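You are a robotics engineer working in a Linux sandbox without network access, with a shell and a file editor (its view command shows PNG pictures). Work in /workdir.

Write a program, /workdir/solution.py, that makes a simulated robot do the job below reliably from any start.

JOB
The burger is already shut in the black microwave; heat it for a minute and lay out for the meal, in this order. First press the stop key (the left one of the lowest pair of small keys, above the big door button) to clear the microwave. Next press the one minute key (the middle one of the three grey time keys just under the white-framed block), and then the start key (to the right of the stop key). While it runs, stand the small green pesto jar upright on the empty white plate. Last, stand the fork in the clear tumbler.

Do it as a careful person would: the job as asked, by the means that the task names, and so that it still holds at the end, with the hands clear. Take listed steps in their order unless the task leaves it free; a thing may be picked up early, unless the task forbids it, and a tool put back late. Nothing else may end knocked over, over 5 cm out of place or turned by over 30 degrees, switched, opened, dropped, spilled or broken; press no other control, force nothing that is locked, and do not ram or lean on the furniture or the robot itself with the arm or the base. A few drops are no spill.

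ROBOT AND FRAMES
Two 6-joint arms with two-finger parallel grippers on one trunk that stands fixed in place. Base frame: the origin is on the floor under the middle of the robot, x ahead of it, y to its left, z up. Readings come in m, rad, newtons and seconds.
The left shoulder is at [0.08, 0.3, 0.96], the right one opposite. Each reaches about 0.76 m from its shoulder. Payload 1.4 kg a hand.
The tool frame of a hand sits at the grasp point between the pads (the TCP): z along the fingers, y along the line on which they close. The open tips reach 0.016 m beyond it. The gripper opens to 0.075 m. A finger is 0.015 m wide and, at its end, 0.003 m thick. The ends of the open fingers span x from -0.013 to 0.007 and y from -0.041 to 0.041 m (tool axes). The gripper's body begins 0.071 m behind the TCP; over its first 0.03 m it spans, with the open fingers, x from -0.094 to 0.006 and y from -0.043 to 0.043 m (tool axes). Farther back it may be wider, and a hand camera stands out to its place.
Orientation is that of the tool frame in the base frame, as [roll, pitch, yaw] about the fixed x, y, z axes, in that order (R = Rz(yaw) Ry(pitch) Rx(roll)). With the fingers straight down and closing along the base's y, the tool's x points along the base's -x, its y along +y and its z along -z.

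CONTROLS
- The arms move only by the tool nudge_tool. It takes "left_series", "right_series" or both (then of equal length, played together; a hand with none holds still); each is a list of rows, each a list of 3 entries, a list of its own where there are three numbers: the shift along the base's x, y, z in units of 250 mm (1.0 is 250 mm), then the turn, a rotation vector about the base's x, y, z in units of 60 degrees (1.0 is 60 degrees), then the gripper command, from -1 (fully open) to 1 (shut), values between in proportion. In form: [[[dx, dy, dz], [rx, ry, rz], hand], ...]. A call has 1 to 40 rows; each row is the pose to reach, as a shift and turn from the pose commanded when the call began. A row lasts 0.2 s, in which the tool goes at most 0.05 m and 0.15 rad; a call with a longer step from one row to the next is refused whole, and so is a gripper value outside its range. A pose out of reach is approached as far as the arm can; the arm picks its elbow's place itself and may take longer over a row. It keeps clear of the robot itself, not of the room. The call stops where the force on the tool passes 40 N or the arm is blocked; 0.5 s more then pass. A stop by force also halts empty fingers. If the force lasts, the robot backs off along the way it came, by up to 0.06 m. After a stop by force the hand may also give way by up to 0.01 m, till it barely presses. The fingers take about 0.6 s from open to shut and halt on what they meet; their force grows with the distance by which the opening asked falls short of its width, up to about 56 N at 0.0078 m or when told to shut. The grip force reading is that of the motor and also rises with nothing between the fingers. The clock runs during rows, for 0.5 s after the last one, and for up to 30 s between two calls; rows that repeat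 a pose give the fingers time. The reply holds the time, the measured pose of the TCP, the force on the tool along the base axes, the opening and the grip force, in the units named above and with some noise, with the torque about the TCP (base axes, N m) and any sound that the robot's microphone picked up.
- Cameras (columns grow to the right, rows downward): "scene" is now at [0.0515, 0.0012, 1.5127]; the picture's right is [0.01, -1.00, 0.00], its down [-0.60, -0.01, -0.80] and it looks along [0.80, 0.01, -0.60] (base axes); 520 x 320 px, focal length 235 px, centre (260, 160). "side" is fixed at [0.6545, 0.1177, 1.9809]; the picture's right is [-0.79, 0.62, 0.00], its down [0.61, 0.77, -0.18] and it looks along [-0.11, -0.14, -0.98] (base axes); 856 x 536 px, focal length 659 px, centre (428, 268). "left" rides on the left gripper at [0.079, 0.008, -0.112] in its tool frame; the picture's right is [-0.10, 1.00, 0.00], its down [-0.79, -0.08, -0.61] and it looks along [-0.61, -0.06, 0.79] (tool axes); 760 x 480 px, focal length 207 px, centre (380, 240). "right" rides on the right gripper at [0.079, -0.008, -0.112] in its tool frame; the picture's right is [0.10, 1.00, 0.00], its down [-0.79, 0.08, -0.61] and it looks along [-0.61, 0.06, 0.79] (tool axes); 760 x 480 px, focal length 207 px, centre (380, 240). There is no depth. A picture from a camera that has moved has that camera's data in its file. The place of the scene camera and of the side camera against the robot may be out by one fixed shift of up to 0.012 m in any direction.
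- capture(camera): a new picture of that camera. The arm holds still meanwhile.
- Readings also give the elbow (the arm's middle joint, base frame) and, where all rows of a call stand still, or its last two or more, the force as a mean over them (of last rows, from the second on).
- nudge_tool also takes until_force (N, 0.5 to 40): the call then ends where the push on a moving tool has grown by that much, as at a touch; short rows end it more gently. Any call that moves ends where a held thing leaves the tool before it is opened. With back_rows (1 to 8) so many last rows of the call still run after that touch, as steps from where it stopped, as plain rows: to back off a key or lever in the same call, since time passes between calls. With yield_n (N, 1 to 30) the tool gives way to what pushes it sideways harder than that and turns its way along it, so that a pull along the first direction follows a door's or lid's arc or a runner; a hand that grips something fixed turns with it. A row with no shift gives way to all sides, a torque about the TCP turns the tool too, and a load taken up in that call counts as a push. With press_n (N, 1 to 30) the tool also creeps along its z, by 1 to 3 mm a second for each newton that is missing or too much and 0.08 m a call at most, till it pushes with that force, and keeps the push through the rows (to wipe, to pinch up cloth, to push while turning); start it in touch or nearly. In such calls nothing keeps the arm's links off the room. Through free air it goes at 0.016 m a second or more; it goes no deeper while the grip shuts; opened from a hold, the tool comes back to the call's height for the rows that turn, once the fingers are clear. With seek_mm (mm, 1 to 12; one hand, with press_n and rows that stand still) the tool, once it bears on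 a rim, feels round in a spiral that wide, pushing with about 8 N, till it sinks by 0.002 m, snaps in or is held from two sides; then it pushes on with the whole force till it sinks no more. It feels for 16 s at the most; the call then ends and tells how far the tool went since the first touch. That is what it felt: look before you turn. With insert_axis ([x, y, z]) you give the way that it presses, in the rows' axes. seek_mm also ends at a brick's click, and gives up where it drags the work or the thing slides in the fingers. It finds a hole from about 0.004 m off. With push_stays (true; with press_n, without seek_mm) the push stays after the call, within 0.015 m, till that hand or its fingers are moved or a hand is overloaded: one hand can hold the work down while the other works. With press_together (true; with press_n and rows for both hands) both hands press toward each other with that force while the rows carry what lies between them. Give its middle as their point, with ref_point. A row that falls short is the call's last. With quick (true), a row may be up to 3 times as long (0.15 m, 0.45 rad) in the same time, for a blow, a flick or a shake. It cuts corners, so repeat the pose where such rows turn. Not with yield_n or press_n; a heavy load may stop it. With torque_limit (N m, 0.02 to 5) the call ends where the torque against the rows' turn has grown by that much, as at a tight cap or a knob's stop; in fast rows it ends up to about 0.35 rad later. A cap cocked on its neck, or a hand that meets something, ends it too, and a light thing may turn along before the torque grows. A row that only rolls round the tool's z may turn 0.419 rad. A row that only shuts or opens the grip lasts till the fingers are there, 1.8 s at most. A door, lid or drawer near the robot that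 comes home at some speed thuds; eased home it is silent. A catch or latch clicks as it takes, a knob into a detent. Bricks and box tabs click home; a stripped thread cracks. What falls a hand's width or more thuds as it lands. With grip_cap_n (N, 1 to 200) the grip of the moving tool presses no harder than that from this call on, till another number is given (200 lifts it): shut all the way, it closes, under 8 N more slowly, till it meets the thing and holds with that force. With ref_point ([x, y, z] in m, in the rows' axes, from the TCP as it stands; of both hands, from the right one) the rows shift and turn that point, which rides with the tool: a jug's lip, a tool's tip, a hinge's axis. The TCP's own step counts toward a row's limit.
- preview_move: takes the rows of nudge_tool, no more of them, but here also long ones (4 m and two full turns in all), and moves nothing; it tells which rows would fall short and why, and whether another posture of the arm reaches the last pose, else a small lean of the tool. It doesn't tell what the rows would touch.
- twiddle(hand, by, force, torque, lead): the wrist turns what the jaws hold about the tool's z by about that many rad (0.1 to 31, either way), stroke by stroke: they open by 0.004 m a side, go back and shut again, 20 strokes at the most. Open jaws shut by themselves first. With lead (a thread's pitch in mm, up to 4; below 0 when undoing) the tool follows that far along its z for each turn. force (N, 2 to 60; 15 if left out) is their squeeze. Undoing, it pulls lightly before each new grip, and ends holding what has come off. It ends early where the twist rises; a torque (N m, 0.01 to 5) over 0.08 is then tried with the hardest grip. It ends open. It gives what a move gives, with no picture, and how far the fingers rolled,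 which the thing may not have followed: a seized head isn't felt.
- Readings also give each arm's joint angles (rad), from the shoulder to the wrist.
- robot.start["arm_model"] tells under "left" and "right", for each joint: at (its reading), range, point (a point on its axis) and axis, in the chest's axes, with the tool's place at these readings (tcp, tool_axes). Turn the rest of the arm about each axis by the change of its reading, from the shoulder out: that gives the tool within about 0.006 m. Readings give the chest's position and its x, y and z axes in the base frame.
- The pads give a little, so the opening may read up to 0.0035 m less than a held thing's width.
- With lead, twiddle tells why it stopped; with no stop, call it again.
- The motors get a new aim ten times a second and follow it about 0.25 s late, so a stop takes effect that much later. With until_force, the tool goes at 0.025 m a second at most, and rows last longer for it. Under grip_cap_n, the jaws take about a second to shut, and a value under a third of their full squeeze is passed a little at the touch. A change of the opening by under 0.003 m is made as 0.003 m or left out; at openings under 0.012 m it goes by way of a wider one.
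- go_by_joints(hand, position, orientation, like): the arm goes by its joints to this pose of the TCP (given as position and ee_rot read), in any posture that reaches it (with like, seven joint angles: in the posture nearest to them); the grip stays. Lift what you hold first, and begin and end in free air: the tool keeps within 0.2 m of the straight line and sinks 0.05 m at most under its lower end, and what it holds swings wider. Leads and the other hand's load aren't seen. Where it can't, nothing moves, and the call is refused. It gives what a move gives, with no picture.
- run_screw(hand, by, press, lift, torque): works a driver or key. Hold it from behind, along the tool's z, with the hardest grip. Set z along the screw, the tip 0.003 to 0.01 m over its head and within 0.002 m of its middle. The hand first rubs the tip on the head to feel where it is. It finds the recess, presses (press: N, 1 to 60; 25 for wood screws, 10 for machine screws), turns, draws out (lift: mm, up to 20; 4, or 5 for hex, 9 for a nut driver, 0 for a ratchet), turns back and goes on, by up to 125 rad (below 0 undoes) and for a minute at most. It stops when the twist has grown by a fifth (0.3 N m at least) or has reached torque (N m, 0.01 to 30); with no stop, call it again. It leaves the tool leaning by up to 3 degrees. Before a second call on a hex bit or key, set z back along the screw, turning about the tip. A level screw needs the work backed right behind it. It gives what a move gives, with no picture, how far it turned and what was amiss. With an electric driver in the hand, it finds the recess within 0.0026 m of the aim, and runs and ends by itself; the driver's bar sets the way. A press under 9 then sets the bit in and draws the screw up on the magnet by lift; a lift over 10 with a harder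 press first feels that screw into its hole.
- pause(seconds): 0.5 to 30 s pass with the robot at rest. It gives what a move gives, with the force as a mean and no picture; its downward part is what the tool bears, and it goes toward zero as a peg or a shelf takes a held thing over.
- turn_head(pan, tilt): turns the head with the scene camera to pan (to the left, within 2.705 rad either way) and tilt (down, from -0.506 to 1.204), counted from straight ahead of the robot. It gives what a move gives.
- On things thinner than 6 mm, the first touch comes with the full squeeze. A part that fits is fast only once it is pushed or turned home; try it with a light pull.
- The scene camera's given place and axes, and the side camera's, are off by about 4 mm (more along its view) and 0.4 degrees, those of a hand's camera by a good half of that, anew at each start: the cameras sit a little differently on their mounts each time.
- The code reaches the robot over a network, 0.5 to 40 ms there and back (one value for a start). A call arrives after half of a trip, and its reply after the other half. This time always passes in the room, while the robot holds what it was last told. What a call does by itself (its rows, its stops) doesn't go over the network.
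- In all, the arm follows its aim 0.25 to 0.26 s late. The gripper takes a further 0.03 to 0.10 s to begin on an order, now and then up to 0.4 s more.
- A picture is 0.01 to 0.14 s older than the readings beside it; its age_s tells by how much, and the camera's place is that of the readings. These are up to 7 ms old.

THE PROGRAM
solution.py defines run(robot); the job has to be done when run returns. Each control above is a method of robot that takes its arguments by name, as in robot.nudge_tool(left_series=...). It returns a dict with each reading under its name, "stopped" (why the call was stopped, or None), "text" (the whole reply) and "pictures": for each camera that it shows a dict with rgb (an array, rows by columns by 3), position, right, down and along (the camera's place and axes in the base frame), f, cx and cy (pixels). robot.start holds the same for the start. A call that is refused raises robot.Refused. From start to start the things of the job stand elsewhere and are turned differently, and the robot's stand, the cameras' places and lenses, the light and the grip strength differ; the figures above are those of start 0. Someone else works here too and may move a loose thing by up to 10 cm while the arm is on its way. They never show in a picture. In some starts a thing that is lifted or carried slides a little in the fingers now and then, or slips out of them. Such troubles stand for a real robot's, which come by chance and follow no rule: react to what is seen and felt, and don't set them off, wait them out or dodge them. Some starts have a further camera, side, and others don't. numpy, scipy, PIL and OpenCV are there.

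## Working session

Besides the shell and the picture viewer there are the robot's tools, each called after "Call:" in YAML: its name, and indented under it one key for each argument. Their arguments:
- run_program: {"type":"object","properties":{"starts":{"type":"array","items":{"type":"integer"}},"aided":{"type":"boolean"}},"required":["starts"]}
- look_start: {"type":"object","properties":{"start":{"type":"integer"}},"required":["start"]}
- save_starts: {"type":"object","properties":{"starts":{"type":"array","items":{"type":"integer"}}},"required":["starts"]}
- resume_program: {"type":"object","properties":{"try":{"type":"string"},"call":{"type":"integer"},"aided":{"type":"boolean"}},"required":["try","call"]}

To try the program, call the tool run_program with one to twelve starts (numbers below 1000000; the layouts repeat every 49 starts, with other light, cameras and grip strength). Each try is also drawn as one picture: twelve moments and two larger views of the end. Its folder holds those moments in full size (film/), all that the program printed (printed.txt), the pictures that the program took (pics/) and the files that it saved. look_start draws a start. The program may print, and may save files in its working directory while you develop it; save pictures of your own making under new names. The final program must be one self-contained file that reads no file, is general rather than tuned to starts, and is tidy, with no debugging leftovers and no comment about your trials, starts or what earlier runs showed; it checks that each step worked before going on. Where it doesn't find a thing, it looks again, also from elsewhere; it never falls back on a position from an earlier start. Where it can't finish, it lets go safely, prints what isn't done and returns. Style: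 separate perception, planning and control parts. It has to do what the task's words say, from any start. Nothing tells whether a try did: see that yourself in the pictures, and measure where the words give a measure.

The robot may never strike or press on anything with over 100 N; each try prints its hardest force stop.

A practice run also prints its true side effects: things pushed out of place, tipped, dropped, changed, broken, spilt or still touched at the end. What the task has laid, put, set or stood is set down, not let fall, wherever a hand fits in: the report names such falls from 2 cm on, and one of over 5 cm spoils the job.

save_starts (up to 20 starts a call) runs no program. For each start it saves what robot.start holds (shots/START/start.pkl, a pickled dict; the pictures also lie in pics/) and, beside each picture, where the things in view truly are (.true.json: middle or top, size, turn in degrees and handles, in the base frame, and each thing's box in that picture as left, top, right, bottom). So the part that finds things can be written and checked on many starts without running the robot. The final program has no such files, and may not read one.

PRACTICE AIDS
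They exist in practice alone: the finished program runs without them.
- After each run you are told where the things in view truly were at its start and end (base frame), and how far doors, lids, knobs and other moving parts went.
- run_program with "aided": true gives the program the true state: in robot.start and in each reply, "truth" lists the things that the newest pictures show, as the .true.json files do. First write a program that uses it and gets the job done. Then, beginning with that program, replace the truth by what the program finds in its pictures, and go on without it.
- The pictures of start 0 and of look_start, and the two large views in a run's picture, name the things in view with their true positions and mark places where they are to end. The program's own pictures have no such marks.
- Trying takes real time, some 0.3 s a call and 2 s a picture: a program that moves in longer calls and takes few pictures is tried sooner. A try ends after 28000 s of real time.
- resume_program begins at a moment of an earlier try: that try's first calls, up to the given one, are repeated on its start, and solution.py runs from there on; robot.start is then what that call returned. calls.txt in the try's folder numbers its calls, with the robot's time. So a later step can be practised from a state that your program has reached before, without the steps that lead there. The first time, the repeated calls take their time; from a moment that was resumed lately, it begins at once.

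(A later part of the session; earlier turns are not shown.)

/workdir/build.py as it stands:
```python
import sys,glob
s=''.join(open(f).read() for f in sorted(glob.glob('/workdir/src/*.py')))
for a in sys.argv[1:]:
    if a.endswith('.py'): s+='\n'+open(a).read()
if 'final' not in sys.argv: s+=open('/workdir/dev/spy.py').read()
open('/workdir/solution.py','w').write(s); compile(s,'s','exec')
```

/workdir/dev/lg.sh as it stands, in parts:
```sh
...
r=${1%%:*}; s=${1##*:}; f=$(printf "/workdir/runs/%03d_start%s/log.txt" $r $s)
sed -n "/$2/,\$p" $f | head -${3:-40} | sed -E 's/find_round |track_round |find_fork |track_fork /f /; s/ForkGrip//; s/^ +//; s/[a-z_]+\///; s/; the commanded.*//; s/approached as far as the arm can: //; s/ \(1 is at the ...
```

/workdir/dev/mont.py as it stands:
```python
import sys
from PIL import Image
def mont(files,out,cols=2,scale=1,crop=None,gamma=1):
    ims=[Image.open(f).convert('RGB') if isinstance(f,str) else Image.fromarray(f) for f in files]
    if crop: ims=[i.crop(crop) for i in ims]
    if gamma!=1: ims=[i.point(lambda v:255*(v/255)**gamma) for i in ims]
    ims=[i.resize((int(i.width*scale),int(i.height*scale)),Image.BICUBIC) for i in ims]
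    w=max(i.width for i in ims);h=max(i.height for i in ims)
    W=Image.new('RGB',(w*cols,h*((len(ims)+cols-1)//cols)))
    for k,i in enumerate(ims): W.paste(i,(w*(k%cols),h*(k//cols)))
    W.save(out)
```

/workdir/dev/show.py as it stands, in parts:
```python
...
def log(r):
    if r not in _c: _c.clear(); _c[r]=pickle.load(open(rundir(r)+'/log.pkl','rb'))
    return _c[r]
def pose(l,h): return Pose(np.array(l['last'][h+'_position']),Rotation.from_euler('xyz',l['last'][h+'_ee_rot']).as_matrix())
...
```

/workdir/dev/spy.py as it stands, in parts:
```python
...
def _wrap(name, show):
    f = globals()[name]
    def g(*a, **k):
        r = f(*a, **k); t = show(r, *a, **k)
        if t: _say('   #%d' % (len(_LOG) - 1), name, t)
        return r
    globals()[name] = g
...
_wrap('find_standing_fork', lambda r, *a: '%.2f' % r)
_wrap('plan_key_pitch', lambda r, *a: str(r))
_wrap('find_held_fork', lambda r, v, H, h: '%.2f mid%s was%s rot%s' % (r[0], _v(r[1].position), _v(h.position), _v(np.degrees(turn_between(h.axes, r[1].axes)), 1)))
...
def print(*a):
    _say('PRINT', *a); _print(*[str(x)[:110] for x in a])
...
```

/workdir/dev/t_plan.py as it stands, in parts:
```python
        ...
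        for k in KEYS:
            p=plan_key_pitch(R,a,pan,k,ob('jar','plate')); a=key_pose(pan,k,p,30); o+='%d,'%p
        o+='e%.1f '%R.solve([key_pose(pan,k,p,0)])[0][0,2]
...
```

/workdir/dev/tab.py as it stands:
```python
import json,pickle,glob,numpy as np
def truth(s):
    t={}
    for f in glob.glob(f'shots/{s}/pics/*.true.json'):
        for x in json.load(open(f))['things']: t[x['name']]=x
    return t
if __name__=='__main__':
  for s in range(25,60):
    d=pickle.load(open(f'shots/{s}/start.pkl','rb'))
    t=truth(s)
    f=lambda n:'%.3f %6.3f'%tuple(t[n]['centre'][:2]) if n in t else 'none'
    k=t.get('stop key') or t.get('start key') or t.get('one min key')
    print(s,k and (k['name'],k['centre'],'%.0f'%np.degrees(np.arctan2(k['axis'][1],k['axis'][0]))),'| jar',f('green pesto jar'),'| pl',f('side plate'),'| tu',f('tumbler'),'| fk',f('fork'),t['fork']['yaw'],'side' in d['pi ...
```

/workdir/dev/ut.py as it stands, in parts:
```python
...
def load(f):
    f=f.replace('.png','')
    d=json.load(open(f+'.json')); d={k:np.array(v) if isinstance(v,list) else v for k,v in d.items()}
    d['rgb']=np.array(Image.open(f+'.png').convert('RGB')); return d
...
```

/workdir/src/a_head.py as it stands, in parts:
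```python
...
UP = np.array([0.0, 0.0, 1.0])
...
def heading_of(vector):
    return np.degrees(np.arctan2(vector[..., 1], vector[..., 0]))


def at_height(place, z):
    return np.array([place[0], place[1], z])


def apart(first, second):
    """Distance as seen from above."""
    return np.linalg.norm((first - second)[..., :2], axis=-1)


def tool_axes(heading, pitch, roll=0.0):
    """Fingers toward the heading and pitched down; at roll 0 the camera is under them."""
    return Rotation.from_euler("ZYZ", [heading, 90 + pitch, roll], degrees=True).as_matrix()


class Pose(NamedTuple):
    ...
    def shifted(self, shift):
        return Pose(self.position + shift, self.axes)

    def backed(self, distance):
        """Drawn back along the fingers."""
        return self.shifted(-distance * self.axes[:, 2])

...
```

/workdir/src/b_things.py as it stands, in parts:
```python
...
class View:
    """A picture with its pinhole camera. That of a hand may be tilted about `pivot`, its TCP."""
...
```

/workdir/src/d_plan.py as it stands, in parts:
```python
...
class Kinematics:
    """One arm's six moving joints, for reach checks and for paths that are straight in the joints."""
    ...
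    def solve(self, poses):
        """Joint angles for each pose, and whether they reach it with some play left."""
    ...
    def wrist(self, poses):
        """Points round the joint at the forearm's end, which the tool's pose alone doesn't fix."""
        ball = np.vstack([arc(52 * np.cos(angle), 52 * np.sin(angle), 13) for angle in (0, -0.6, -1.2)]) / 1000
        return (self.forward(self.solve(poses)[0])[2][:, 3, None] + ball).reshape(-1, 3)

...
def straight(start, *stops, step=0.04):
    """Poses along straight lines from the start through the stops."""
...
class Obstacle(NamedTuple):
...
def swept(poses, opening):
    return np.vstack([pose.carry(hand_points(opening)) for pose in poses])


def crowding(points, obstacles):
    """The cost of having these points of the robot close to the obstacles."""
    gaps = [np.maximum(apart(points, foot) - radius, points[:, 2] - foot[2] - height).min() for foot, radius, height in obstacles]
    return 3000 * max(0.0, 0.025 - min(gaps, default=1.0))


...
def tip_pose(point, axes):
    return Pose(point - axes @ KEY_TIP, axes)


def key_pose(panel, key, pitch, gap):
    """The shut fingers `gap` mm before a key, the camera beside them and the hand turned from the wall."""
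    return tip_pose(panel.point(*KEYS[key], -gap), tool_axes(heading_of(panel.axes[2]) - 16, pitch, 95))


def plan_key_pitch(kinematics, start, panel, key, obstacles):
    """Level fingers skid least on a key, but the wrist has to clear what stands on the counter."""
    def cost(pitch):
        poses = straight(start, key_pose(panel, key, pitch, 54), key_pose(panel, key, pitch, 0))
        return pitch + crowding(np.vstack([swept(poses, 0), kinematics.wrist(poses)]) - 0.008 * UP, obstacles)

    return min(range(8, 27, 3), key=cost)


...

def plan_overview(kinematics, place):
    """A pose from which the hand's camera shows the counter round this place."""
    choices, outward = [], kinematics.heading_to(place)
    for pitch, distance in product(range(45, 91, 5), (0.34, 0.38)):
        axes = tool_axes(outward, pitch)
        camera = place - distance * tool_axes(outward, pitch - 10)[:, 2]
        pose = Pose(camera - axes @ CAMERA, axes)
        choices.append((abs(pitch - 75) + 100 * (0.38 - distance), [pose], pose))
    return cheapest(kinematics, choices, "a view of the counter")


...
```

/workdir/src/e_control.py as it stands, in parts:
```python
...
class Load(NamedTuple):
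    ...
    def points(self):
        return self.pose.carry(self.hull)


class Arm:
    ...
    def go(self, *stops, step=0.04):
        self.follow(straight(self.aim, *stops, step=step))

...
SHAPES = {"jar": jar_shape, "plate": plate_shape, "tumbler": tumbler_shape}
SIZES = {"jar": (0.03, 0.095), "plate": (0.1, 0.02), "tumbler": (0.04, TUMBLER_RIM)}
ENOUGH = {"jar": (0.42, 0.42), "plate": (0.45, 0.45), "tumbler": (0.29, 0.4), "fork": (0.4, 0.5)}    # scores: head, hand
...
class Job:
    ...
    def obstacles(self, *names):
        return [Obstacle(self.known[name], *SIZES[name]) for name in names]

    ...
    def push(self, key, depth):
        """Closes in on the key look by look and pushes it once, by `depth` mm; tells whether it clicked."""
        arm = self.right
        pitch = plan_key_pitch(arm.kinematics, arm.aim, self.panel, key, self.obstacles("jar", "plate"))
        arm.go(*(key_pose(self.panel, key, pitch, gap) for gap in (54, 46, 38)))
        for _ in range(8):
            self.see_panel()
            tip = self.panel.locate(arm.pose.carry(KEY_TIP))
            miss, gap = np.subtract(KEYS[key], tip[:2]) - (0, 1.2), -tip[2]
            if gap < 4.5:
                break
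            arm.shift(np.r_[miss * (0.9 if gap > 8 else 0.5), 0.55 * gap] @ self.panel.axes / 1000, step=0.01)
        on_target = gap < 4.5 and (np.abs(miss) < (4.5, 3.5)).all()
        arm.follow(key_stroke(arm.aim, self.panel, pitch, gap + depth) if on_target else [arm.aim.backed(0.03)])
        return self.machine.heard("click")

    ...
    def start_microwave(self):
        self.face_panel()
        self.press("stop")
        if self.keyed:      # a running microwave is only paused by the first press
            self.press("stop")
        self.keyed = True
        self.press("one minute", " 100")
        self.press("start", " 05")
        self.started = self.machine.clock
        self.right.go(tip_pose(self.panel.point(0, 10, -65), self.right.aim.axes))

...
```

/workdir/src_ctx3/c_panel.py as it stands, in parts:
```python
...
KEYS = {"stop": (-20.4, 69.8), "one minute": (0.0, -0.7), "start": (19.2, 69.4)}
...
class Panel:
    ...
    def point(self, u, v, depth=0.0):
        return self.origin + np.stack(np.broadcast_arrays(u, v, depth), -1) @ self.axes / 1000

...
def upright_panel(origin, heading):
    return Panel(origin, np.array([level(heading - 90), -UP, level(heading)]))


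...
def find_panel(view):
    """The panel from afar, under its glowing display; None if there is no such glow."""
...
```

```bash
cd /workdir; python - <<'E'
s=open('src/d_plan.py').read()
s=s.replace('''    gaps = [np.maximum(apart(points, foot) - radius, points[:, 2] - foot[2] - height).min() for foot, radius, height in obstacles]
    return 3000 * max(0.0, 0.025 - min(gaps, default=1.0))
''','''    gaps = [(apart(points, foot) - radius, points[:, 2] - foot[2] - height) for foot, radius, height in obstacles]
    return 3000 * max(0.0, 0.025 - min(np.where(np.minimum(*gap) > 0, np.hypot(*gap), np.maximum(*gap)).min() for gap in gaps))
''')
s=s.replace("kinematics.wrist(poses)]) - 0.008 * UP, obstacles)","kinematics.wrist(poses)]), obstacles)")
s=s.replace("return min(range(8, 27, 3), key=cost)","return min(range(8, 24, 3), key=cost)")
open('src/d_plan.py','w').write(s)
s=open('src/e_control.py').read()
s=s.replace('"jar": (0.03, 0.095)','"jar": (0.03, 0.09)')
open('src/e_control.py','w').write(s)
s=open('dev/t_plan.py').read()
s=s.replace("p=plan_key_pitch(R,a,pan,k,ob('jar','plate')); a=key_pose(pan,k,p,30); o+='%d,'%p","p=plan_key_pitch(R,a,pan,k,ob('jar','plate')); Q=straight(a,key_pose(pan,k,p,54),key_pose(pan,k,p,0)); c=crowding(np.vstack([swept(Q,0),R.wrist(Q)]),ob('jar','plate')); a=key_pose(pan,k,p,30); o+='%d%s,'%(p,'(%.0f)'%(25-c/3) if c else '')")
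open('dev/t_plan.py','w').write(s)
E
python build.py; OMP_NUM_THREADS=1 python dev/t_plan.py | sed -E 's/ [RL][0-9]+ [^ ]+( t-?[0-9]+ l-?[0-9]+)? low[0-9]+ p-?[0-9]+ */ | /g'
```

```text
0 23,8,17,e1.0 | 25 23(24),8,23,e0.8 | 
1 20,8,17(24),e1.0 | 26 20(7),8(22),23(16),e0.8 | 
2 17,8,14,e1.1 | 27 20,8,20(24),e0.9 | 
3 11(25),8,8,e1.1 | 28 23(19),8,23(24),e0.8 | 
4 20,8,17,e1.4 | 29 20(25),8,20(24),e0.9 | 
5 23,8,20,e0.9 | 30 8,8,8,e1.5 | 
6 17,8,17,e1.0 | 31 20(24),8,8,e1.1 | 
7 20,8,11,e1.1 | 32 23(23),8,20,e1.3 | 
8 23,8,20,e0.9 | 33 8(-17),17(-0),14(-9),e1.4 | 
9 23(21),8,23(16),e0.8 | 34 8,8,8,e1.1 | 
10 20,8,17(25),e1.0 | 35 17,8,17,e1.4 | 
11 20,8,14,e1.1 | 36 8(-9),8(6),20(1),e0.9 | 
12 17(-3),23(19),20(8),e0.9 | 37 23(12),8,23(24),e0.8 | 
13 20(5),23(22),23(11),e1.3 | 38 23(23),8,23(21),e0.8 | 
14 23,8,20,e0.9 | 39 23,8,20,e0.9 | 
15 8,8,8,e1.1 | 40 20,8,8,e1.1 | 
16 14,8,14(25),e1.5 | 41 14,8,14,e1.1 | 
17 14,8,8,e1.5 | 42 8,8,8,e1.5 | 
18 23(19),8,20(24),e0.9 | 43 20(5),8(20),23(16),e0.8 | 
19 23(19),8,23(16),e0.8 | 44 20(25),8,20,e0.9 | 
20 8,8,8,e1.5 | 45 20,8,17,e1.0 | 
21 23,8,20(24),e1.4 | 46 23,8,23(20),e0.8 | 
22 20,8,17,e1.0 | 47 23(12),8,23(19),e0.8 | 
23 23,8,20,e0.9 | 48 8,8,8,e1.1 | 
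24 8,8,8,e1.1 | 
0.6709473133087158
```

```bash
cd /workdir; cat > dev/t_key.py <<'E'
import sys,pickle,time,glob; sys.path[:0]=['/workdir','/workdir/dev']
exec(''.join(open(f).read() for f in sorted(glob.glob('/workdir/src/*.py'))))
from tab import truth
for s in (12,13,26,33,36,37,43,47,18,9):
    d=pickle.load(open(f'shots/{s}/start.pkl','rb')); T=truth(s); R=Kinematics(d,'right')
    jar=at_height(T['green pesto jar']['centre'],.9)
    pan=find_panel(View(d['pictures']['scene'])); pan=upright_panel(pan.origin,-16)
    o=f"{s} {[n for n in T if 'key' in n and n in ('stop key','start key','one min key')]} {pan.origin.round(3)} jar {jar[:2]}"
    for k in ('stop','start'):
        o+='\n    '+k
        for p in (8,14,20,23):
            Q=[key_pose(pan,k,p,g) for g in (54,27,0)]; H=swept(Q,0)
            g=lambda pts: 25-crowding(pts,[Obstacle(jar,.03,.09)])/3
            o+=' p%d hand %.0f wrist %.0f |'%(p,g(H),g(R.wrist(Q)))
    print(o)
E
python dev/t_key.py
```

```text
12 ['stop key', 'one min key', 'start key'] [ 0.814 -0.314  1.046] jar [ 0.589 -0.247]
    stop p8 hand -25 wrist -27 | p14 hand -11 wrist 0 | p20 hand 7 wrist 25 | p23 hand 12 wrist 25 |
    start p8 hand -19 wrist -9 | p14 hand -7 wrist -0 | p20 hand 9 wrist 25 | p23 hand 17 wrist 25 |
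13 ['stop key', 'one min key', 'start key'] [ 0.759 -0.371  1.045] jar [ 0.51  -0.339]
    stop p8 hand 2 wrist -10 | p14 hand 17 wrist -1 | p20 hand 16 wrist 25 | p23 hand 16 wrist 25 |
    start p8 hand -16 wrist -25 | p14 hand -11 wrist -2 | p20 hand 7 wrist 25 | p23 hand 16 wrist 25 |
26 ['stop key', 'one min key', 'start key'] [ 0.787 -0.309  1.047] jar [ 0.578 -0.245]
    stop p8 hand -19 wrist -12 | p14 hand -10 wrist 2 | p20 hand -3 wrist 25 | p23 hand -3 wrist 25 |
    start p8 hand -24 wrist -8 | p14 hand -6 wrist 4 | p20 hand 9 wrist 25 | p23 hand 9 wrist 25 |
33 ['stop key', 'one min key', 'start key'] [ 0.73  -0.399  1.047] jar [ 0.554 -0.357]
    stop p8 hand -20 wrist 6 | p14 hand -18 wrist 19 | p20 hand -17 wrist 25 | p23 hand -14 wrist 25 |
    start p8 hand -27 wrist 7 | p14 hand -28 wrist 19 | p20 hand -14 wrist 25 | p23 hand -8 wrist 25 |
36 ['stop key', 'one min key', 'start key'] [ 0.797 -0.312  1.046] jar [ 0.59  -0.265]
    stop p8 hand -10 wrist -9 | p14 hand -10 wrist 0 | p20 hand -7 wrist 25 | p23 hand -7 wrist 25 |
    start p8 hand -12 wrist -9 | p14 hand -10 wrist -0 | p20 hand -0 wrist 25 | p23 hand -0 wrist 25 |
37 ['stop key', 'one min key', 'start key'] [ 0.799 -0.309  1.046] jar [ 0.599 -0.202]
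    stop p8 hand -26 wrist -9 | p14 hand -8 wrist 9 | p20 hand 10 wrist 25 | p23 hand 13 wrist 25 |
    start p8 hand -0 wrist 19 | p14 hand 5 wrist 25 | p20 hand 17 wrist 25 | p23 hand 24 wrist 25 |
43 ['stop key', 'start key'] [ 0.814 -0.311  1.047] jar [ 0.561 -0.274]
    stop p8 hand 3 wrist -15 | p14 hand 16 wrist 1 | p20 hand 18 wrist 25 | p23 hand 21 wrist 25 |
    start p8 hand -14 wrist -18 | p14 hand -9 wrist 1 | p20 hand 8 wrist 25 | p23 hand 17 wrist 25 |
47 ['stop key', 'one min key', 'start key'] [ 0.787 -0.31   1.047] jar [ 0.585 -0.225]
    stop p8 hand -18 wrist -8 | p14 hand -10 wrist 1 | p20 hand 6 wrist 25 | p23 hand 6 wrist 25 |
    start p8 hand -17 wrist 3 | p14 hand -6 wrist 20 | p20 hand 11 wrist 25 | p23 hand 16 wrist 25 |
18 ['stop key', 'one min key', 'start key'] [ 0.808 -0.421  1.045] jar [ 0.599 -0.292]
    stop p8 hand -18 wrist -11 | p14 hand -4 wrist 9 | p20 hand 9 wrist 25 | p23 hand 18 wrist 25 |
    start p8 hand 16 wrist 20 | p14 hand 20 wrist 25 | p20 hand 25 wrist 25 | p23 hand 25 wrist 25 |
9 ['stop key', 'one min key', 'start key'] [ 0.788 -0.309  1.049] jar [ 0.532 -0.276]
    stop p8 hand 5 wrist -11 | p14 hand 21 wrist 3 | p20 hand 23 wrist 25 | p23 hand 23 wrist 25 |
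    start p8 hand -9 wrist -20 | p14 hand -8 wrist 3 | p20 hand 10 wrist 25 | p23 hand 19 wrist 25 |
```

```bash
cd /workdir; python - <<'E'
s=open('src/d_plan.py').read()
a=s.index('def key_pose'); b=s.index('def plan_overview')
s=s[:a]+'''def key_approach(panel, key, axes):
    """From above to just before a key."""
    u, v = KEYS[key]
    return [tip_pose(panel.point(u, height, -gap), axes) for height, gap in ((min(v, 25), 40), (v - 6, 34), (v, 27))]


def plan_key_axes(kinematics, panel, key, obstacles):
    """The camera goes beside the fingers. These skid least when level, but the wrist has to clear the things."""
    choices = []
    for pitch, swerve in product(range(8, 27, 3), (16, 23, 30)):
        axes = tool_axes(heading_of(panel.axes[2]) - swerve, pitch, 95)
        poses = key_approach(panel, key, axes) + [tip_pose(panel.point(*KEYS[key]), axes)]
        near = crowding(np.vstack([swept(poses, 0), kinematics.wrist(poses)]), obstacles)
        choices.append((pitch + 0.6 * swerve + 0.4 * near, axes))
    return min(choices, key=lambda choice: choice[0])[1]


def key_stroke(start, panel, reach):
    """One push by `reach` mm and back; it rises by as much as pitched fingers would skid down."""
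    rise = 17 * -start.axes[2, 2] - 2.3
    marks = [(0, reach - 3), (rise, reach), (rise, reach), (rise + 4, reach - 10), (rise + 10, reach - 20), (rise + 20, reach - 32)]
    return [start.shifted(np.array([0, -up, inward]) @ panel.axes / 1000) for up, inward in marks]


'''+s[b:]
open('src/d_plan.py','w').write(s)
s=open('src/e_control.py').read()
s=s.replace('''        pitch = plan_key_pitch(arm.kinematics, arm.aim, self.panel, key, self.obstacles("jar", "plate"))
        arm.go(*(key_pose(self.panel, key, pitch, gap) for gap in (54, 46, 38)))
''','''        axes = plan_key_axes(arm.kinematics, self.panel, key, self.obstacles("jar", "plate"))
        arm.go(*key_approach(self.panel, key, axes))
''')
s=s.replace("0.55 * gap] @","0.5 * gap] @").replace("key_stroke(arm.aim, self.panel, pitch, gap + depth) if on_target else [arm.aim.backed(0.03)]","key_stroke(arm.aim, self.panel, gap + depth) if on_target else [arm.aim.backed(0.025)]")
open('src/e_control.py','w').write(s)
s=open('dev/spy.py').read()
s=s.replace("_wrap('plan_key_pitch', lambda r, *a: str(r))","_wrap('plan_key_axes', lambda r, *a: '%s p%.0f h%.0f' % (a[2], -np.degrees(np.arcsin(r[2, 2])), heading_of(r[:, 2])))")
open('dev/spy.py','w').write(s)
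E
cat > dev/t_key.py <<'E'
import sys,pickle,time,glob; sys.path[:0]=['/workdir','/workdir/dev']
exec(''.join(open(f).read() for f in sorted(glob.glob('/workdir/src/*.py'))))
from tab import truth
out=[]
for s in range(49):
    d=pickle.load(open(f'shots/{s}/start.pkl','rb')); T=truth(s); R=Kinematics(d,'right')
    jar=at_height(T['green pesto jar']['centre'],.9)
    for k,n in (('stop','stop key'),('start','start key'),('one minute','one min key')):
        if n in T: pan=upright_panel(np.array(T[n]['centre']),-16); pan=upright_panel(pan.point(-KEYS[k][0],-KEYS[k][1],-1.5),-16); break
    else: continue
    o='%d'%s; ob=[Obstacle(jar,.03,.09)]; t=time.time()
    for k in KEYS:
        a=plan_key_axes(R,pan,k,ob); Q=key_approach(pan,k,a)+[tip_pose(pan.point(*KEYS[k]),a)]
        c=crowding(np.vstack([swept(Q,0),R.wrist(Q)]),ob)
        o+=' %.0f/%.0f%s'%(-np.degrees(np.arcsin(a[2,2])),-16-heading_of(a[:,2]),'(%.0f)'%(25-c/3) if c>15 else '')
    out.append(o.replace('/16','')+' e%.1f'%R.solve(Q[-1:])[0][0,2])
print(' | '.join(out),time.time()-t)
E
python dev/t_key.py
```

```text
0 20 8 8 e1.1 | 1 20 8 17 e1.0 | 2 14 8 8 e1.1 | 3 8 8 8 e1.2 | 4 20 8 8 e1.5 | 5 20 8 20 e0.9 | 6 8/23 8 14 e1.0 | 7 20 8 8 e1.1 | 8 20 8 20 e0.9 | 9 20 8 20 e0.9 | 10 14 8 14 e1.1 | 11 17 8 8 e1.1 | 12 23(15) 8 26 e0.7 | 13 17/23 8 26 e1.3 | 14 20 8 20 e1.0 | 15 8 8 8 e1.1 | 16 8 8 8 e1.5 | 17 8 8 8 e1.5 | 18 26 8 20 e0.9 | 19 20 8 23 e0.9 | 20 8 8 8 e1.5 | 21 20 8 20 e1.4 | 22 17 8 14 e1.0 | 23 20 8 20 e0.9 | 24 8 8 8 e1.2 | 25 20 8 20 e0.9 | 26 26 8 26 e0.7 | 27 20 8 20 e0.9 | 28 26 8 20 e0.9 | 29 20 8 20 e0.9 | 30 8 8 8 e1.5 | 31 20 8 8 e1.1 | 32 20 8 20 e1.3 | 33 17(-2) 8 20(7) e1.3 | 34 8 8 8 e1.1 | 35 14 8 14 e1.4 | 36 20(3) 8 23(16) e0.9 | 37 26 8 23 e0.9 | 38 8/30 8 20 e0.9 | 39 20 8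 17 e1.0 | 40 20 8 8 e1.1 | 42 8 8 8 e1.5 | 43 14/30 8 26 e0.7 | 44 20 8 14 e1.1 | 45 17 8 14 e1.1 | 46 20 8 20 e0.9 | 47 26 8 26 e0.7 | 48 8 8 8 e1.1 0.8135569095611572
```

```bash
cd /workdir; python build.py
```

```text
(no output)
```

Call:
run_program:
  starts: [98,99,100,110,124,131,134,145]
  aided: true

```text
start 98: the program ran to its end; ended at 99 s after 104 calls; force stops 0; side effects: none; picture: runs/013_start98/film.png
truly, at the start (base frame, m): stop key middle [0.804, -0.289, 0.976], slid to -0.0 (shut 0.0, open 0.001); one min key middle [0.798, -0.309, 1.046], slid to -0.0 (shut 0.0, open 0.001); start key middle [0.793, -0.327, 0.977], slid to -0.0 (shut 0.0, open 0.001); green pesto jar middle [0.568, -0.17, 0.943], turned 44.0 degrees; side plate middle [0.533, 0.007, 0.91], turned 175.0 degrees; fork middle [0.523, 0.346, 0.911], turned 0.0 degrees; tumbler middle [0.546, 0.201, 0.946], turned -136.0 degrees; lid middle [0.568, -0.17, 0.983], turned 44.0 degrees; top drawer middle [0.592, 0.467, 0.779], slid to 0.0 (shut 0.0, open 0.475); right cupboard door middle [0.394, -0.135, 0.51], turned to 0.0 degrees (shut 0.0, open 108.0); second drawer middle [0.592, 0.467, 0.635], slid to 0.0 (shut 0.0, open 0.475); pasta bag middle [0.714, -0.409, 0.962], turned -180.0 degrees
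truly, at the end (base frame, m): stop key middle [0.804, -0.289, 0.976], slid to -0.0 (shut 0.0, open 0.001); one min key middle [0.798, -0.309, 1.046], slid to -0.0 (shut 0.0, open 0.001); start key middle [0.793, -0.327, 0.977], slid to -0.0 (shut 0.0, open 0.001); green pesto jar middle [0.541, 0.007, 0.949], turned 64.0 degrees; side plate middle [0.533, 0.007, 0.91], turned 175.0 degrees; fork middle [0.576, 0.197, 0.988], turned -7.0 degrees; tumbler middle [0.546, 0.201, 0.946], turned -136.0 degrees
truly, parts that move: stop key slides from 0 (shut) to 1 (open) mm: -0 at the start, -0 to -0 on the way, -0 at the end; one min key slides from 0 (shut) to 1 (open) mm: -0 at the start, -0 to -0 on the way, -0 at the end; start key slides from 0 (shut) to 1 (open) mm: -0 at the start, -0 to -0 on the way, -0 at the end; top drawer slides from 0 (shut) to 475 (open) mm: 0 at the start, 0 to 0 on the way, 0 at the end; right cupboard door turns from 0 (shut) to 108 (open) degrees: 0 at the start, 0 to 0 on the way, 0 at the end; second drawer slides from 0 (shut) to 475 (open) mm: 0 at the start, 0 to 0 on the way, 0 at the end; microwave wall switch turns from -10 (shut) to 10 (open) degrees: 10 at the start, 10 to 10 on the way, 10 at the end; thaw by weight key slides from 0 (shut) to 1 (open) mm: -0 at the start, -0 to -0 on the way, -0 at the end
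Done.

start 99: the program ran to its end; ended at 118 s after 129 calls; force stops 0; side effects: none; picture: runs/013_start99/film.png
truly, at the start (base frame, m): stop key middle [0.804, -0.289, 0.976], slid to -0.0 (shut 0.0, open 0.001); one min key middle [0.798, -0.309, 1.046], slid to -0.0 (shut 0.0, open 0.001); start key middle [0.793, -0.327, 0.977], slid to -0.0 (shut 0.0, open 0.001); green pesto jar middle [0.505, -0.189, 0.943], turned 100.0 degrees; side plate middle [0.49, -0.005, 0.91], turned -94.0 degrees; fork middle [0.579, 0.196, 0.911], turned -165.0 degrees; tumbler middle [0.497, 0.311, 0.946], turned 93.0 degrees; lid middle [0.505, -0.189, 0.983], turned 100.0 degrees; top drawer middle [0.592, 0.467, 0.779], slid to 0.0 (shut 0.0, open 0.475); second drawer middle [0.592, 0.467, 0.635], slid to 0.0 (shut 0.0, open 0.475); right cupboard door middle [0.394, -0.135, 0.51], turned to 0.0 degrees (shut 0.0, open 108.0); pasta bag middle [0.714, -0.409, 0.962], turned -180.0 degrees
truly, at the end (base frame, m): stop key middle [0.804, -0.289, 0.976], slid to -0.0 (shut 0.0, open 0.001); one min key middle [0.798, -0.309, 1.046], slid to -0.0 (shut 0.0, open 0.001); start key middle [0.793, -0.327, 0.977], slid to -0.0 (shut 0.0, open 0.001); green pesto jar middle [0.492, -0.006, 0.949], turned 121.0 degrees; side plate middle [0.49, -0.005, 0.91], turned -94.0 degrees; fork middle [0.518, 0.31, 0.99], turned -172.0 degrees; tumbler middle [0.487, 0.306, 0.946], turned 90.0 degrees; lid middle [0.492, -0.006, 0.989], turned 121.0 degrees
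truly, parts that move: stop key slides from 0 (shut) to 1 (open) mm: -0 at the start, -0 to 0.6 on the way, -0 at the end; one min key slides from 0 (shut) to 1 (open) mm: -0 at the start, -0 to -0 on the way, -0 at the end; start key slides from 0 (shut) to 1 (open) mm: -0 at the start, -0 to -0 on the way, -0 at the end; top drawer slides from 0 (shut) to 475 (open) mm: 0 at the start, 0 to 0 on the way, 0 at the end; second drawer slides from 0 (shut) to 475 (open) mm: 0 at the start, 0 to 0 on the way, 0 at the end; right cupboard door turns from 0 (shut) to 108 (open) degrees: 0 at the start, 0 to 0 on the way, 0 at the end; thaw by weight key slides from 0 (shut) to 1 (open) mm: -0 at the start, -0 to -0 on the way, -0 at the end; pizza key slides from 0 (shut) to 1 (open) mm: -0 at the start, -0 to -0 on the way, -0 at the end
Done.

start 100: the program ran to its end; ended at 121 s after 119 calls; force stops 0; side effects: none; picture: runs/013_start100/film.png
truly, at the start (base frame, m): stop key middle [0.804, -0.289, 0.976], slid to -0.0 (shut 0.0, open 0.001); one min key middle [0.798, -0.309, 1.046], slid to -0.0 (shut 0.0, open 0.001); start key middle [0.793, -0.327, 0.977], slid to -0.0 (shut 0.0, open 0.001); green pesto jar middle [0.467, -0.176, 0.943], turned 132.0 degrees; side plate middle [0.585, 0.017, 0.91], turned -90.0 degrees; fork middle [0.442, 0.192, 0.911], turned -19.0 degrees; tumbler middle [0.59, 0.21, 0.946], turned -90.0 degrees; lid middle [0.467, -0.176, 0.983], turned 132.0 degrees; top drawer middle [0.592, 0.467, 0.779], slid to 0.0 (shut 0.0, open 0.475); second drawer middle [0.592, 0.467, 0.635], slid to 0.0 (shut 0.0, open 0.475); right cupboard door middle [0.394, -0.135, 0.51], turned to 0.0 degrees (shut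 0.0, open 108.0); pasta bag middle [0.714, -0.409, 0.962], turned -180.0 degrees
truly, at the end (base frame, m): stop key middle [0.804, -0.289, 0.976], slid to -0.0 (shut 0.0, open 0.001); one min key middle [0.798, -0.309, 1.046], slid to -0.0 (shut 0.0, open 0.001); start key middle [0.793, -0.327, 0.977], slid to -0.0 (shut 0.0, open 0.001); green pesto jar middle [0.577, 0.019, 0.949], turned 141.0 degrees; side plate middle [0.585, 0.017, 0.91], turned -90.0 degrees; fork middle [0.619, 0.205, 0.988], turned -8.0 degrees; tumbler middle [0.59, 0.21, 0.946], turned -90.0 degrees
truly, parts that move: stop key slides from 0 (shut) to 1 (open) mm: -0 at the start, -0 to -0 on the way, -0 at the end; one min key slides from 0 (shut) to 1 (open) mm: -0 at the start, -0 to -0 on the way, -0 at the end; start key slides from 0 (shut) to 1 (open) mm: -0 at the start, -0 to -0 on the way, -0 at the end; top drawer slides from 0 (shut) to 475 (open) mm: 0 at the start, 0 to 0 on the way, 0 at the end; second drawer slides from 0 (shut) to 475 (open) mm: 0 at the start, 0 to 0 on the way, 0 at the end; right cupboard door turns from 0 (shut) to 108 (open) degrees: 0 at the start, 0 to 0 on the way, 0 at the end; thaw by weight key slides from 0 (shut) to 1 (open) mm: -0 at the start, -0 to -0 on the way, -0 at the end; pizza key slides from 0 (shut) to 1 (open) mm: -0 at the start, -0 to -0 on the way, -0 at the end
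Setback: the fingers did not close on the thing.
Done.

start 110: the program ran to its end; ended at 100 s after 101 calls; force stops 0; side effects: none; picture: runs/013_start110/film.png
truly, at the start (base frame, m): stop key middle [0.804, -0.289, 0.976], slid to -0.0 (shut 0.0, open 0.001); one min key middle [0.798, -0.309, 1.046], slid to -0.0 (shut 0.0, open 0.001); start key middle [0.793, -0.327, 0.977], slid to -0.0 (shut 0.0, open 0.001); green pesto jar middle [0.589, -0.247, 0.943], turned 98.0 degrees; side plate middle [0.547, 0.031, 0.91], turned -19.0 degrees; fork middle [0.501, 0.301, 0.911], turned 81.0 degrees; tumbler middle [0.603, 0.234, 0.946], turned 92.0 degrees; lid middle [0.589, -0.247, 0.983], turned 98.0 degrees; top drawer middle [0.592, 0.467, 0.779], slid to 0.0 (shut 0.0, open 0.475); second drawer middle [0.592, 0.467, 0.635], slid to 0.0 (shut 0.0, open 0.475); right cupboard door middle [0.394, -0.135, 0.51], turned to 0.0 degrees (shut 0.0, open 108.0); pasta bag middle [0.714, -0.409, 0.962], turned -180.0 degrees
truly, at the end (base frame, m): stop key middle [0.804, -0.289, 0.976], slid to -0.0 (shut 0.0, open 0.001); one min key middle [0.798, -0.309, 1.046], slid to -0.0 (shut 0.0, open 0.001); start key middle [0.793, -0.327, 0.977], slid to -0.0 (shut 0.0, open 0.001); green pesto jar middle [0.548, 0.031, 0.949], turned 127.0 degrees; side plate middle [0.547, 0.031, 0.91], turned -19.0 degrees; fork middle [0.634, 0.23, 0.99], turned 174.0 degrees; tumbler middle [0.603, 0.234, 0.946], turned 92.0 degrees
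truly, parts that move: stop key slides from 0 (shut) to 1 (open) mm: -0 at the start, -0 to -0 on the way, -0 at the end; one min key slides from 0 (shut) to 1 (open) mm: -0 at the start, -0 to -0 on the way, -0 at the end; start key slides from 0 (shut) to 1 (open) mm: -0 at the start, -0 to -0 on the way, -0 at the end; top drawer slides from 0 (shut) to 475 (open) mm: 0 at the start, 0 to 0 on the way, 0 at the end; second drawer slides from 0 (shut) to 475 (open) mm: 0 at the start, 0 to 0 on the way, 0 at the end; right cupboard door turns from 0 (shut) to 108 (open) degrees: 0 at the start, 0 to 0 on the way, 0 at the end; thaw by weight key slides from 0 (shut) to 1 (open) mm: -0 at the start, -0 to -0 on the way, -0 at the end; pizza key slides from 0 (shut) to 1 (open) mm: -0 at the start, -0 to -0 on the way, -0 at the end
Done.

start 124: the program ran to its end; ended at 99 s after 97 calls; force stops 0; side effects: none; picture: runs/013_start124/film.png
truly, at the start (base frame, m): stop key middle [0.804, -0.289, 0.976], slid to -0.0 (shut 0.0, open 0.001); one min key middle [0.798, -0.309, 1.046], slid to -0.0 (shut 0.0, open 0.001); start key middle [0.793, -0.327, 0.977], slid to -0.0 (shut 0.0, open 0.001); green pesto jar middle [0.578, -0.245, 0.943], turned 20.0 degrees; side plate middle [0.608, -0.087, 0.91], turned -177.0 degrees; fork middle [0.369, 0.275, 0.911], turned 83.0 degrees; tumbler middle [0.529, 0.112, 0.946], turned -129.0 degrees; lid middle [0.578, -0.245, 0.983], turned 20.0 degrees; top drawer middle [0.592, 0.467, 0.779], slid to 0.0 (shut 0.0, open 0.475); second drawer middle [0.592, 0.467, 0.635], slid to 0.0 (shut 0.0, open 0.475); right cupboard door middle [0.394, -0.135, 0.51], turned to 0.0 degrees (shut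 0.0, open 108.0); pasta bag middle [0.714, -0.409, 0.962], turned -180.0 degrees
truly, at the end (base frame, m): stop key middle [0.804, -0.289, 0.976], slid to -0.0 (shut 0.0, open 0.001); one min key middle [0.798, -0.309, 1.046], slid to -0.0 (shut 0.0, open 0.001); start key middle [0.793, -0.327, 0.977], slid to -0.0 (shut 0.0, open 0.001); green pesto jar middle [0.614, -0.098, 0.949], turned 35.0 degrees; side plate middle [0.608, -0.087, 0.91], turned -177.0 degrees; fork middle [0.559, 0.104, 0.991], turned 164.0 degrees; tumbler middle [0.529, 0.112, 0.946], turned -129.0 degrees; lid middle [0.614, -0.098, 0.989], turned 35.0 degrees
truly, parts that move: stop key slides from 0 (shut) to 1 (open) mm: -0 at the start, -0 to -0 on the way, -0 at the end; one min key slides from 0 (shut) to 1 (open) mm: -0 at the start, -0 to -0 on the way, -0 at the end; start key slides from 0 (shut) to 1 (open) mm: -0 at the start, -0 to -0 on the way, -0 at the end; top drawer slides from 0 (shut) to 475 (open) mm: 0 at the start, 0 to 0 on the way, 0 at the end; second drawer slides from 0 (shut) to 475 (open) mm: 0 at the start, 0 to 0 on the way, 0 at the end; right cupboard door turns from 0 (shut) to 108 (open) degrees: 0 at the start, 0 to 0 on the way, 0 at the end; pizza key slides from 0 (shut) to 1 (open) mm: -0 at the start, -0 to -0 on the way, -0 at the end; thaw by weight key slides from 0 (shut) to 1 (open) mm: -0 at the start, -0 to -0 on the way, -0 at the end
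Done.

start 131: the program ran to its end; ended at 99 s after 102 calls; force stops 0; side effects: none; picture: runs/013_start131/film.png
truly, at the start (base frame, m): stop key middle [0.754, -0.389, 0.976], slid to -0.0 (shut 0.0, open 0.001); one min key middle [0.748, -0.409, 1.046], slid to -0.0 (shut 0.0, open 0.001); start key middle [0.743, -0.427, 0.977], slid to -0.0 (shut 0.0, open 0.001); green pesto jar middle [0.554, -0.357, 0.943], turned -111.0 degrees; side plate middle [0.517, -0.12, 0.91], turned 122.0 degrees; fork middle [0.361, 0.217, 0.911], turned 104.0 degrees; tumbler middle [0.553, 0.182, 0.946], turned 22.0 degrees; lid middle [0.554, -0.357, 0.983], turned -111.0 degrees; top drawer middle [0.542, 0.367, 0.779], slid to 0.0 (shut 0.0, open 0.475); cheese slice middle [0.645, 0.54, 0.909]; cheese saucer middle [0.645, 0.54, 0.91], turned -90.0 degrees; microwave wall switch middle [0.666, -0.539, 1.046], turned to 10.0 degrees (shut -10.0, open 10.0); pasta bag middle [0.664, -0.509, 0.962], turned -180.0 degrees
truly, at the end (base frame, m): stop key middle [0.754, -0.389, 0.976], slid to -0.0 (shut 0.0, open 0.001); one min key middle [0.748, -0.409, 1.046], slid to -0.0 (shut 0.0, open 0.001); start key middle [0.743, -0.427, 0.977], slid to -0.0 (shut 0.0, open 0.001); green pesto jar middle [0.516, -0.125, 0.949], turned -79.0 degrees; side plate middle [0.517, -0.12, 0.91], turned 122.0 degrees; fork middle [0.583, 0.173, 0.99], turned 163.0 degrees; tumbler middle [0.553, 0.182, 0.946], turned 22.0 degrees; lid middle [0.516, -0.125, 0.989], turned -79.0 degrees; microwave wall switch middle [0.666, -0.539, 1.046], turned to 10.0 degrees (shut -10.0, open 10.0)
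truly, parts that move: stop key slides from 0 (shut) to 1 (open) mm: -0 at the start, -0 to -0 on the way, -0 at the end; one min key slides from 0 (shut) to 1 (open) mm: -0 at the start, -0 to -0 on the way, -0 at the end; start key slides from 0 (shut) to 1 (open) mm: -0 at the start, -0 to -0 on the way, -0 at the end; top drawer slides from 0 (shut) to 475 (open) mm: 0 at the start, 0 to 0 on the way, 0 at the end; microwave wall switch turns from -10 (shut) to 10 (open) degrees: 10 at the start, 10 to 10 on the way, 10 at the end; pizza key slides from 0 (shut) to 1 (open) mm: -0 at the start, -0 to -0 on the way, -0 at the end; thaw by weight key slides from 0 (shut) to 1 (open) mm: -0 at the start, -0 to -0 on the way, -0 at the end; ready meal key slides from 0 (shut) to 1 (open) mm: -0 at the start, -0 to -0 on the way, -0 at the end
Done.

start 134: the program ran to its end; ended at 121 s after 121 calls; force stops 0; side effects: none; picture: runs/013_start134/film.png
truly, at the start (base frame, m): stop key middle [0.804, -0.289, 0.976], slid to -0.0 (shut 0.0, open 0.001); start key middle [0.793, -0.327, 0.977], slid to -0.0 (shut 0.0, open 0.001); green pesto jar middle [0.59, -0.265, 0.943], turned -171.0 degrees; side plate middle [0.472, 0.023, 0.91], turned 5.0 degrees; fork middle [0.426, 0.257, 0.911], turned 152.0 degrees; tumbler middle [0.591, 0.223, 0.946], turned -177.0 degrees; lid middle [0.59, -0.265, 0.983], turned -171.0 degrees; top drawer middle [0.592, 0.467, 0.779], slid to 0.0 (shut 0.0, open 0.475); second drawer middle [0.592, 0.467, 0.635], slid to 0.0 (shut 0.0, open 0.475); right cupboard door middle [0.394, -0.135, 0.51], turned to 0.0 degrees (shut 0.0, open 108.0); pasta bag middle [0.714, -0.409, 0.962], turned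 -180.0 degrees
truly, at the end (base frame, m): stop key middle [0.804, -0.289, 0.976], slid to -0.0 (shut 0.0, open 0.001); one min key middle [0.798, -0.309, 1.046], slid to -0.0 (shut 0.0, open 0.001); start key middle [0.793, -0.327, 0.977], slid to -0.0 (shut 0.0, open 0.001); green pesto jar middle [0.478, 0.024, 0.949], turned -131.0 degrees; side plate middle [0.472, 0.023, 0.91], turned 5.0 degrees; fork middle [0.618, 0.222, 0.99], turned -178.0 degrees; tumbler middle [0.587, 0.22, 0.946], turned -176.0 degrees; lid middle [0.478, 0.024, 0.989], turned -131.0 degrees
truly, parts that move: stop key slides from 0 (shut) to 1 (open) mm: -0 at the start, -0 to -0 on the way, -0 at the end; start key slides from 0 (shut) to 1 (open) mm: -0 at the start, -0 to -0 on the way, -0 at the end; top drawer slides from 0 (shut) to 475 (open) mm: 0 at the start, 0 to 0 on the way, 0 at the end; second drawer slides from 0 (shut) to 475 (open) mm: 0 at the start, 0 to 0 on the way, 0 at the end; right cupboard door turns from 0 (shut) to 108 (open) degrees: 0 at the start, 0 to 0 on the way, 0 at the end; one min key slides from 0 (shut) to 1 (open) mm: -0 at the start, -0 to -0 on the way, -0 at the end; thaw by weight key slides from 0 (shut) to 1 (open) mm: -0 at the start, -0 to -0 on the way, -0 at the end; pizza key slides from 0 (shut) to 1 (open) mm: -0 at the start, -0 to -0 on the way, -0 at the end
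Setback: a move was cut short: stopped in row 2 (right hand): the arm was blocked (hand on something outside);
Done.

start 145: the program ran to its end; ended at 162 s after 164 calls; force stops 2, the hardest at 40 N; side effects: none; picture: runs/013_start145/film.png
truly, at the start (base frame, m): stop key middle [0.804, -0.289, 0.976], slid to -0.0 (shut 0.0, open 0.001); one min key middle [0.798, -0.309, 1.046], slid to -0.0 (shut 0.0, open 0.001); start key middle [0.793, -0.327, 0.977], slid to -0.0 (shut 0.0, open 0.001); green pesto jar middle [0.585, -0.225, 0.943], turned -135.0 degrees; side plate middle [0.48, 0.013, 0.91], turned 11.0 degrees; fork middle [0.516, 0.315, 0.911], turned -15.0 degrees; tumbler middle [0.531, 0.209, 0.946], turned 106.0 degrees; lid middle [0.585, -0.225, 0.983], turned -135.0 degrees; top drawer middle [0.592, 0.467, 0.779], slid to 0.0 (shut 0.0, open 0.475); second drawer middle [0.592, 0.467, 0.635], slid to 0.0 (shut 0.0, open 0.475); right cupboard door middle [0.394, -0.135, 0.51], turned to 0.0 degrees (shut 0.0, open 108.0); pasta bag middle [0.714, -0.409, 0.962], turned -180.0 degrees
truly, at the end (base frame, m): stop key middle [0.804, -0.289, 0.976], slid to -0.0 (shut 0.0, open 0.001); one min key middle [0.798, -0.309, 1.046], slid to -0.0 (shut 0.0, open 0.001); start key middle [0.793, -0.327, 0.977], slid to -0.0 (shut 0.0, open 0.001); green pesto jar middle [0.485, 0.015, 0.949], turned -107.0 degrees; side plate middle [0.48, 0.013, 0.91], turned 11.0 degrees; fork middle [0.56, 0.204, 0.989], turned -15.0 degrees; tumbler middle [0.531, 0.209, 0.946], turned 106.0 degrees; lid middle [0.485, 0.015, 0.989], turned -107.0 degrees
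truly, parts that move: stop key slides from 0 (shut) to 1 (open) mm: -0 at the start, -0 to -0 on the way, -0 at the end; one min key slides from 0 (shut) to 1 (open) mm: -0 at the start, -0 to -0 on the way, -0 at the end; start key slides from 0 (shut) to 1 (open) mm: -0 at the start, -0 to -0 on the way, -0 at the end; top drawer slides from 0 (shut) to 475 (open) mm: 0 at the start, 0 to 0 on the way, 0 at the end; second drawer slides from 0 (shut) to 475 (open) mm: 0 at the start, 0 to 0 on the way, 0 at the end; right cupboard door turns from 0 (shut) to 108 (open) degrees: 0 at the start, 0 to 0 on the way, 0 at the end; microwave wall switch turns from -10 (shut) to 10 (open) degrees: 10 at the start, 10 to 10 on the way, 10 at the end; pizza key slides from 0 (shut) to 1 (open) mm: -0 at the start, -0 to -0 on the way, -0 at the end
Setback: a move was cut short: stopped in row 2 (right hand): the force on the tool passed its limit at 40 N (
Setback: a move was cut short: stopped in row 2 (right hand): the force on the tool passed its limit at 40 N (
Done.
```

```bash
cd /workdir; for s in 134 145; do grep -B7 -A1 "stopped in" runs/013_start$s/log.txt | grep -v PRINT | sed -E 's/^ +//; s/[a-z_]+\///; s/; the commanded.*//' | cut -c1-170; echo; done
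```

```text
11.9 push R n6 d(111.9 24.0 -128.6) p(761.2 -275.9 995.5) F(-11 -1 2) w0 lag22
#7 track_panel 0.93 tip(-16.2 49.6 -26.2) '1756'
13.3 push R n3 d(13.2 -0.9 -17.4) p(776.2 -273.7 1000.9) F(-7 -1 5) w0 lag44 the right wrist leant on something, up to 5 N
TRUE green pesto jar (598 -264 946) yaw -172.0 tilt 10 [0.898, 0.994]
#8 track_panel 0.92 tip(-22.3 42.5 -12.0) '1756'
14.6 push R n3 d(4.5 -3.9 -23.5) p(782.8 -271.7 1010.8) F(-3 1 8) w0 lag78 the right wrist leant on something, up to 9 N
#9 track_panel 0.87 tip(-26.1 29.7 -6.7) '1756'
16.4 push R n2 d(1.7 -4.0 -19.5) p(785.8 -268.5 1027.1) F(0 1 -0) w0 lag114 the right wrist leant on something, up to 13 N stops so far: 1 stopped in row 2 (right hand): 
TRUE green pesto jar (594 -264 943) yaw 175.0 tilt 0 [0.9, 0.986]
17.3 set_fingers R n2 d(0.0 0.0 0.0) p(785.8 -268.3 1027.1) F(-0 1 1) w0 lag0 stops so far: 1

#8 track_panel 0.88 tip(-23.1 59.8 -25.0) '1756'
13.5 push R n2 d(11.7 -6.0 -7.2) p(773.4 -279.0 1004.7) F(-16 -3 -2) w0 lag4
#9 track_panel 0.85 tip(-21.6 66.9 -12.8) '1756'
14.4 push R n1 d(5.9 -2.9 -1.2) p(780.4 -283.3 1014.4) F(-15 -1 -2) w0 lag15
#10 track_panel 0.89 tip(-18.1 75.3 -9.3) '1756'
16.1 push R n1 d(4.4 0.5 6.5) p(777.9 -283.4 980.3) F(-20 -2 -5) w0 lag-26
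#11 track_panel 0.90 tip(-14.3 109.6 -19.7) ' 156'
17.2 push R n4 d(7.2 1.7 37.8) p(775.4 -283.5 953.4) F(12 2 -0) w0 lag-91 right hand out of reach, approached as far as the arm can: row 1 (row 1: the arm is stretched; s
18.1 set_fingers R n2 d(0.0 0.0 0.0) p(775.9 -282.9 956.3) F(7 1 -0) w0 lag3 stops so far: 1, the hardest at 40 N
--
29.1 push R n5 d(108.2 37.4 -92.5) p(760.0 -274.8 1013.7) F(-16 -2 -4) w0 lag6 stops so far: 1, the hardest at 40 N
#15 track_panel 0.93 tip(-22.6 62.6 -26.8) '1756'
30.2 push R n2 d(12.5 -5.9 -4.5) p(773.9 -281.5 1018.0) F(-15 -0 -3) w0 lag14 stops so far: 1, the hardest at 40 N
#16 track_panel 0.87 tip(-18.7 69.5 -14.2) '1756'
32.0 push R n1 d(7.1 -0.7 1.5) p(779.9 -281.2 1020.6) F(-10 -0 -0) w0 lag15 stops so far: 1, the hardest at 40 N
#17 track_panel 0.19 tip(-29.6 71.5 -15.4)
#18 track_panel 0.91 tip(-18.7 52.8 -12.6) '1757'
35.3 push R n2 d(7.4 -0.2 -13.7) p(770.1 -282.2 930.8) F(-0 1 -4) w0 lag-61 stops so far: 2, the hardest at 40 N stopped in row 2 (right hand): the force on the tool pass
36.3 set_fingers R n2 d(0.0 0.0 0.0) p(772.2 -281.6 947.8) F(9 1 0) w0 lag17 stops so far: 2, the hardest at 40 N
```

```bash
cd /workdir/dev; python - <<'E'
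from show import *
for r,rng in (('13:145',range(7,19)),('13:124',range(7,11)),('13:110',range(7,11))):
    L=log(r)
    for i in rng:
        l=L[i]
        if l['cam']=='right': P=pose(l,'right'); print(r,i,(1000*P.position).round(),'p%.0f'%-np.degrees(np.arcsin(P.axes[2,2])),np.round(l['last']['right_joint angles'],2))
st=pickle.load(open('/workdir/shots/47/start.pkl','rb')); print(st['arm_model']['right']['range'])
E
cd ..; grep -h "plan_key_axes" runs/013_start145/log.txt | cut -c5-60 | tr '\n' ';'; grep -h -A3 "^17.2" runs/013_start145/log.txt | head -1 | cut -c150-600; grep -c leant runs/013_*/log.txt
```

```text
13:145 7 [ 652. -314. 1103.] p20 [0.01 0.35 0.   1.57 0.03 1.93 1.79]
13:145 8 [ 761. -274. 1012.] p26 [0.13 0.99 0.   0.76 0.39 2.19 2.01]
13:145 9 [ 773. -279. 1005.] p26 [0.12 1.08 0.   0.61 0.43 2.19 2.01]
13:145 10 [ 780. -283. 1014.] p25 [0.11 1.14 0.   0.49 0.48 2.18 2.01]
13:145 11 [ 778. -283.  980.] p28 [0.11 1.22 0.   0.39 0.58 2.19 2.01]
13:145 13 [ 651. -315. 1109.] p20 [0.   0.34 0.   1.55 0.05 1.92 1.79]
13:145 14 [ 651. -315. 1109.] p20 [0.   0.34 0.   1.55 0.05 1.92 1.79]
13:145 15 [ 760. -275. 1014.] p26 [0.13 0.99 0.   0.74 0.41 2.2  2.02]
13:145 16 [ 774. -282. 1018.] p25 [0.12 1.09 0.   0.56 0.47 2.19 2.02]
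13:145 17 [ 780. -281. 1021.] p25 [0.12 1.2  0.   0.34 0.58 2.19 2.02]
13:145 18 [ 780. -281. 1021.] p25 [0.12 1.2  0.   0.34 0.58 2.19 2.02]
13:124 7 [ 650. -312. 1097.] p21 [0.01 0.35 0.   1.58 0.03 1.93 1.79]
13:124 8 [ 759. -271.  998.] p20 [0.14 0.92 0.   1.03 0.06 2.22 1.93]
13:124 9 [ 774. -277.  995.] p19 [0.12 1.   0.   0.92 0.08 2.21 1.93]
13:124 10 [ 779. -282.  991.] p19 [0.12 1.03 0.   0.87 0.09 2.2  1.92]
13:110 7 [ 755. -274.  976.] p23 [0.13 0.93 0.   1.05 0.09 2.19 1.96]
13:110 8 [ 774. -278.  982.] p22 [0.12 1.02 0.   0.87 0.16 2.18 1.96]
13:110 9 [ 781. -278.  978.] p22 [0.12 1.08 0.   0.78 0.2  2.18 1.96]
13:110 10 [ 784. -278.  979.] p22 [0.12 1.1  0.   0.74 0.22 2.18 1.96]
[[-2.58309, 3.01942], [-1.53589, 2.05949], [0.0, 0.0], [0.03491, 3.05433], [-1.53589, 1.53589], [0.03491, 3.10669], [-2.05949, 2.05949]]
7 plan_key_axes stop p26 h-33;14 plan_key_axes stop p26 h-33;21 plan_key_axes stop p26 h-33;24 plan_key_axes stop p26 h-34;28 plan_key_axes stop p26 h-34;31 plan_key_axes stop p26 h-34;35 plan_key_axes stop p26 h-34;39 plan_key_axes one minute p8 h-34;44 plan_key_axes start p23 h-33; 1: the arm is stretched; short by 0.007 m and 0.0 rad) stops so far: 1, the hardest at 40 N stopped in row 2 (right hand): the force on the tool passed its limit at 40 N (the readings are from after the stop); the commanded pose is now the measured one
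runs/013_start100/log.txt:0
runs/013_start110/log.txt:0
runs/013_start124/log.txt:0
runs/013_start131/log.txt:0
runs/013_start134/log.txt:7
runs/013_start145/log.txt:0
runs/013_start98/log.txt:0
runs/013_start99/log.txt:0
```

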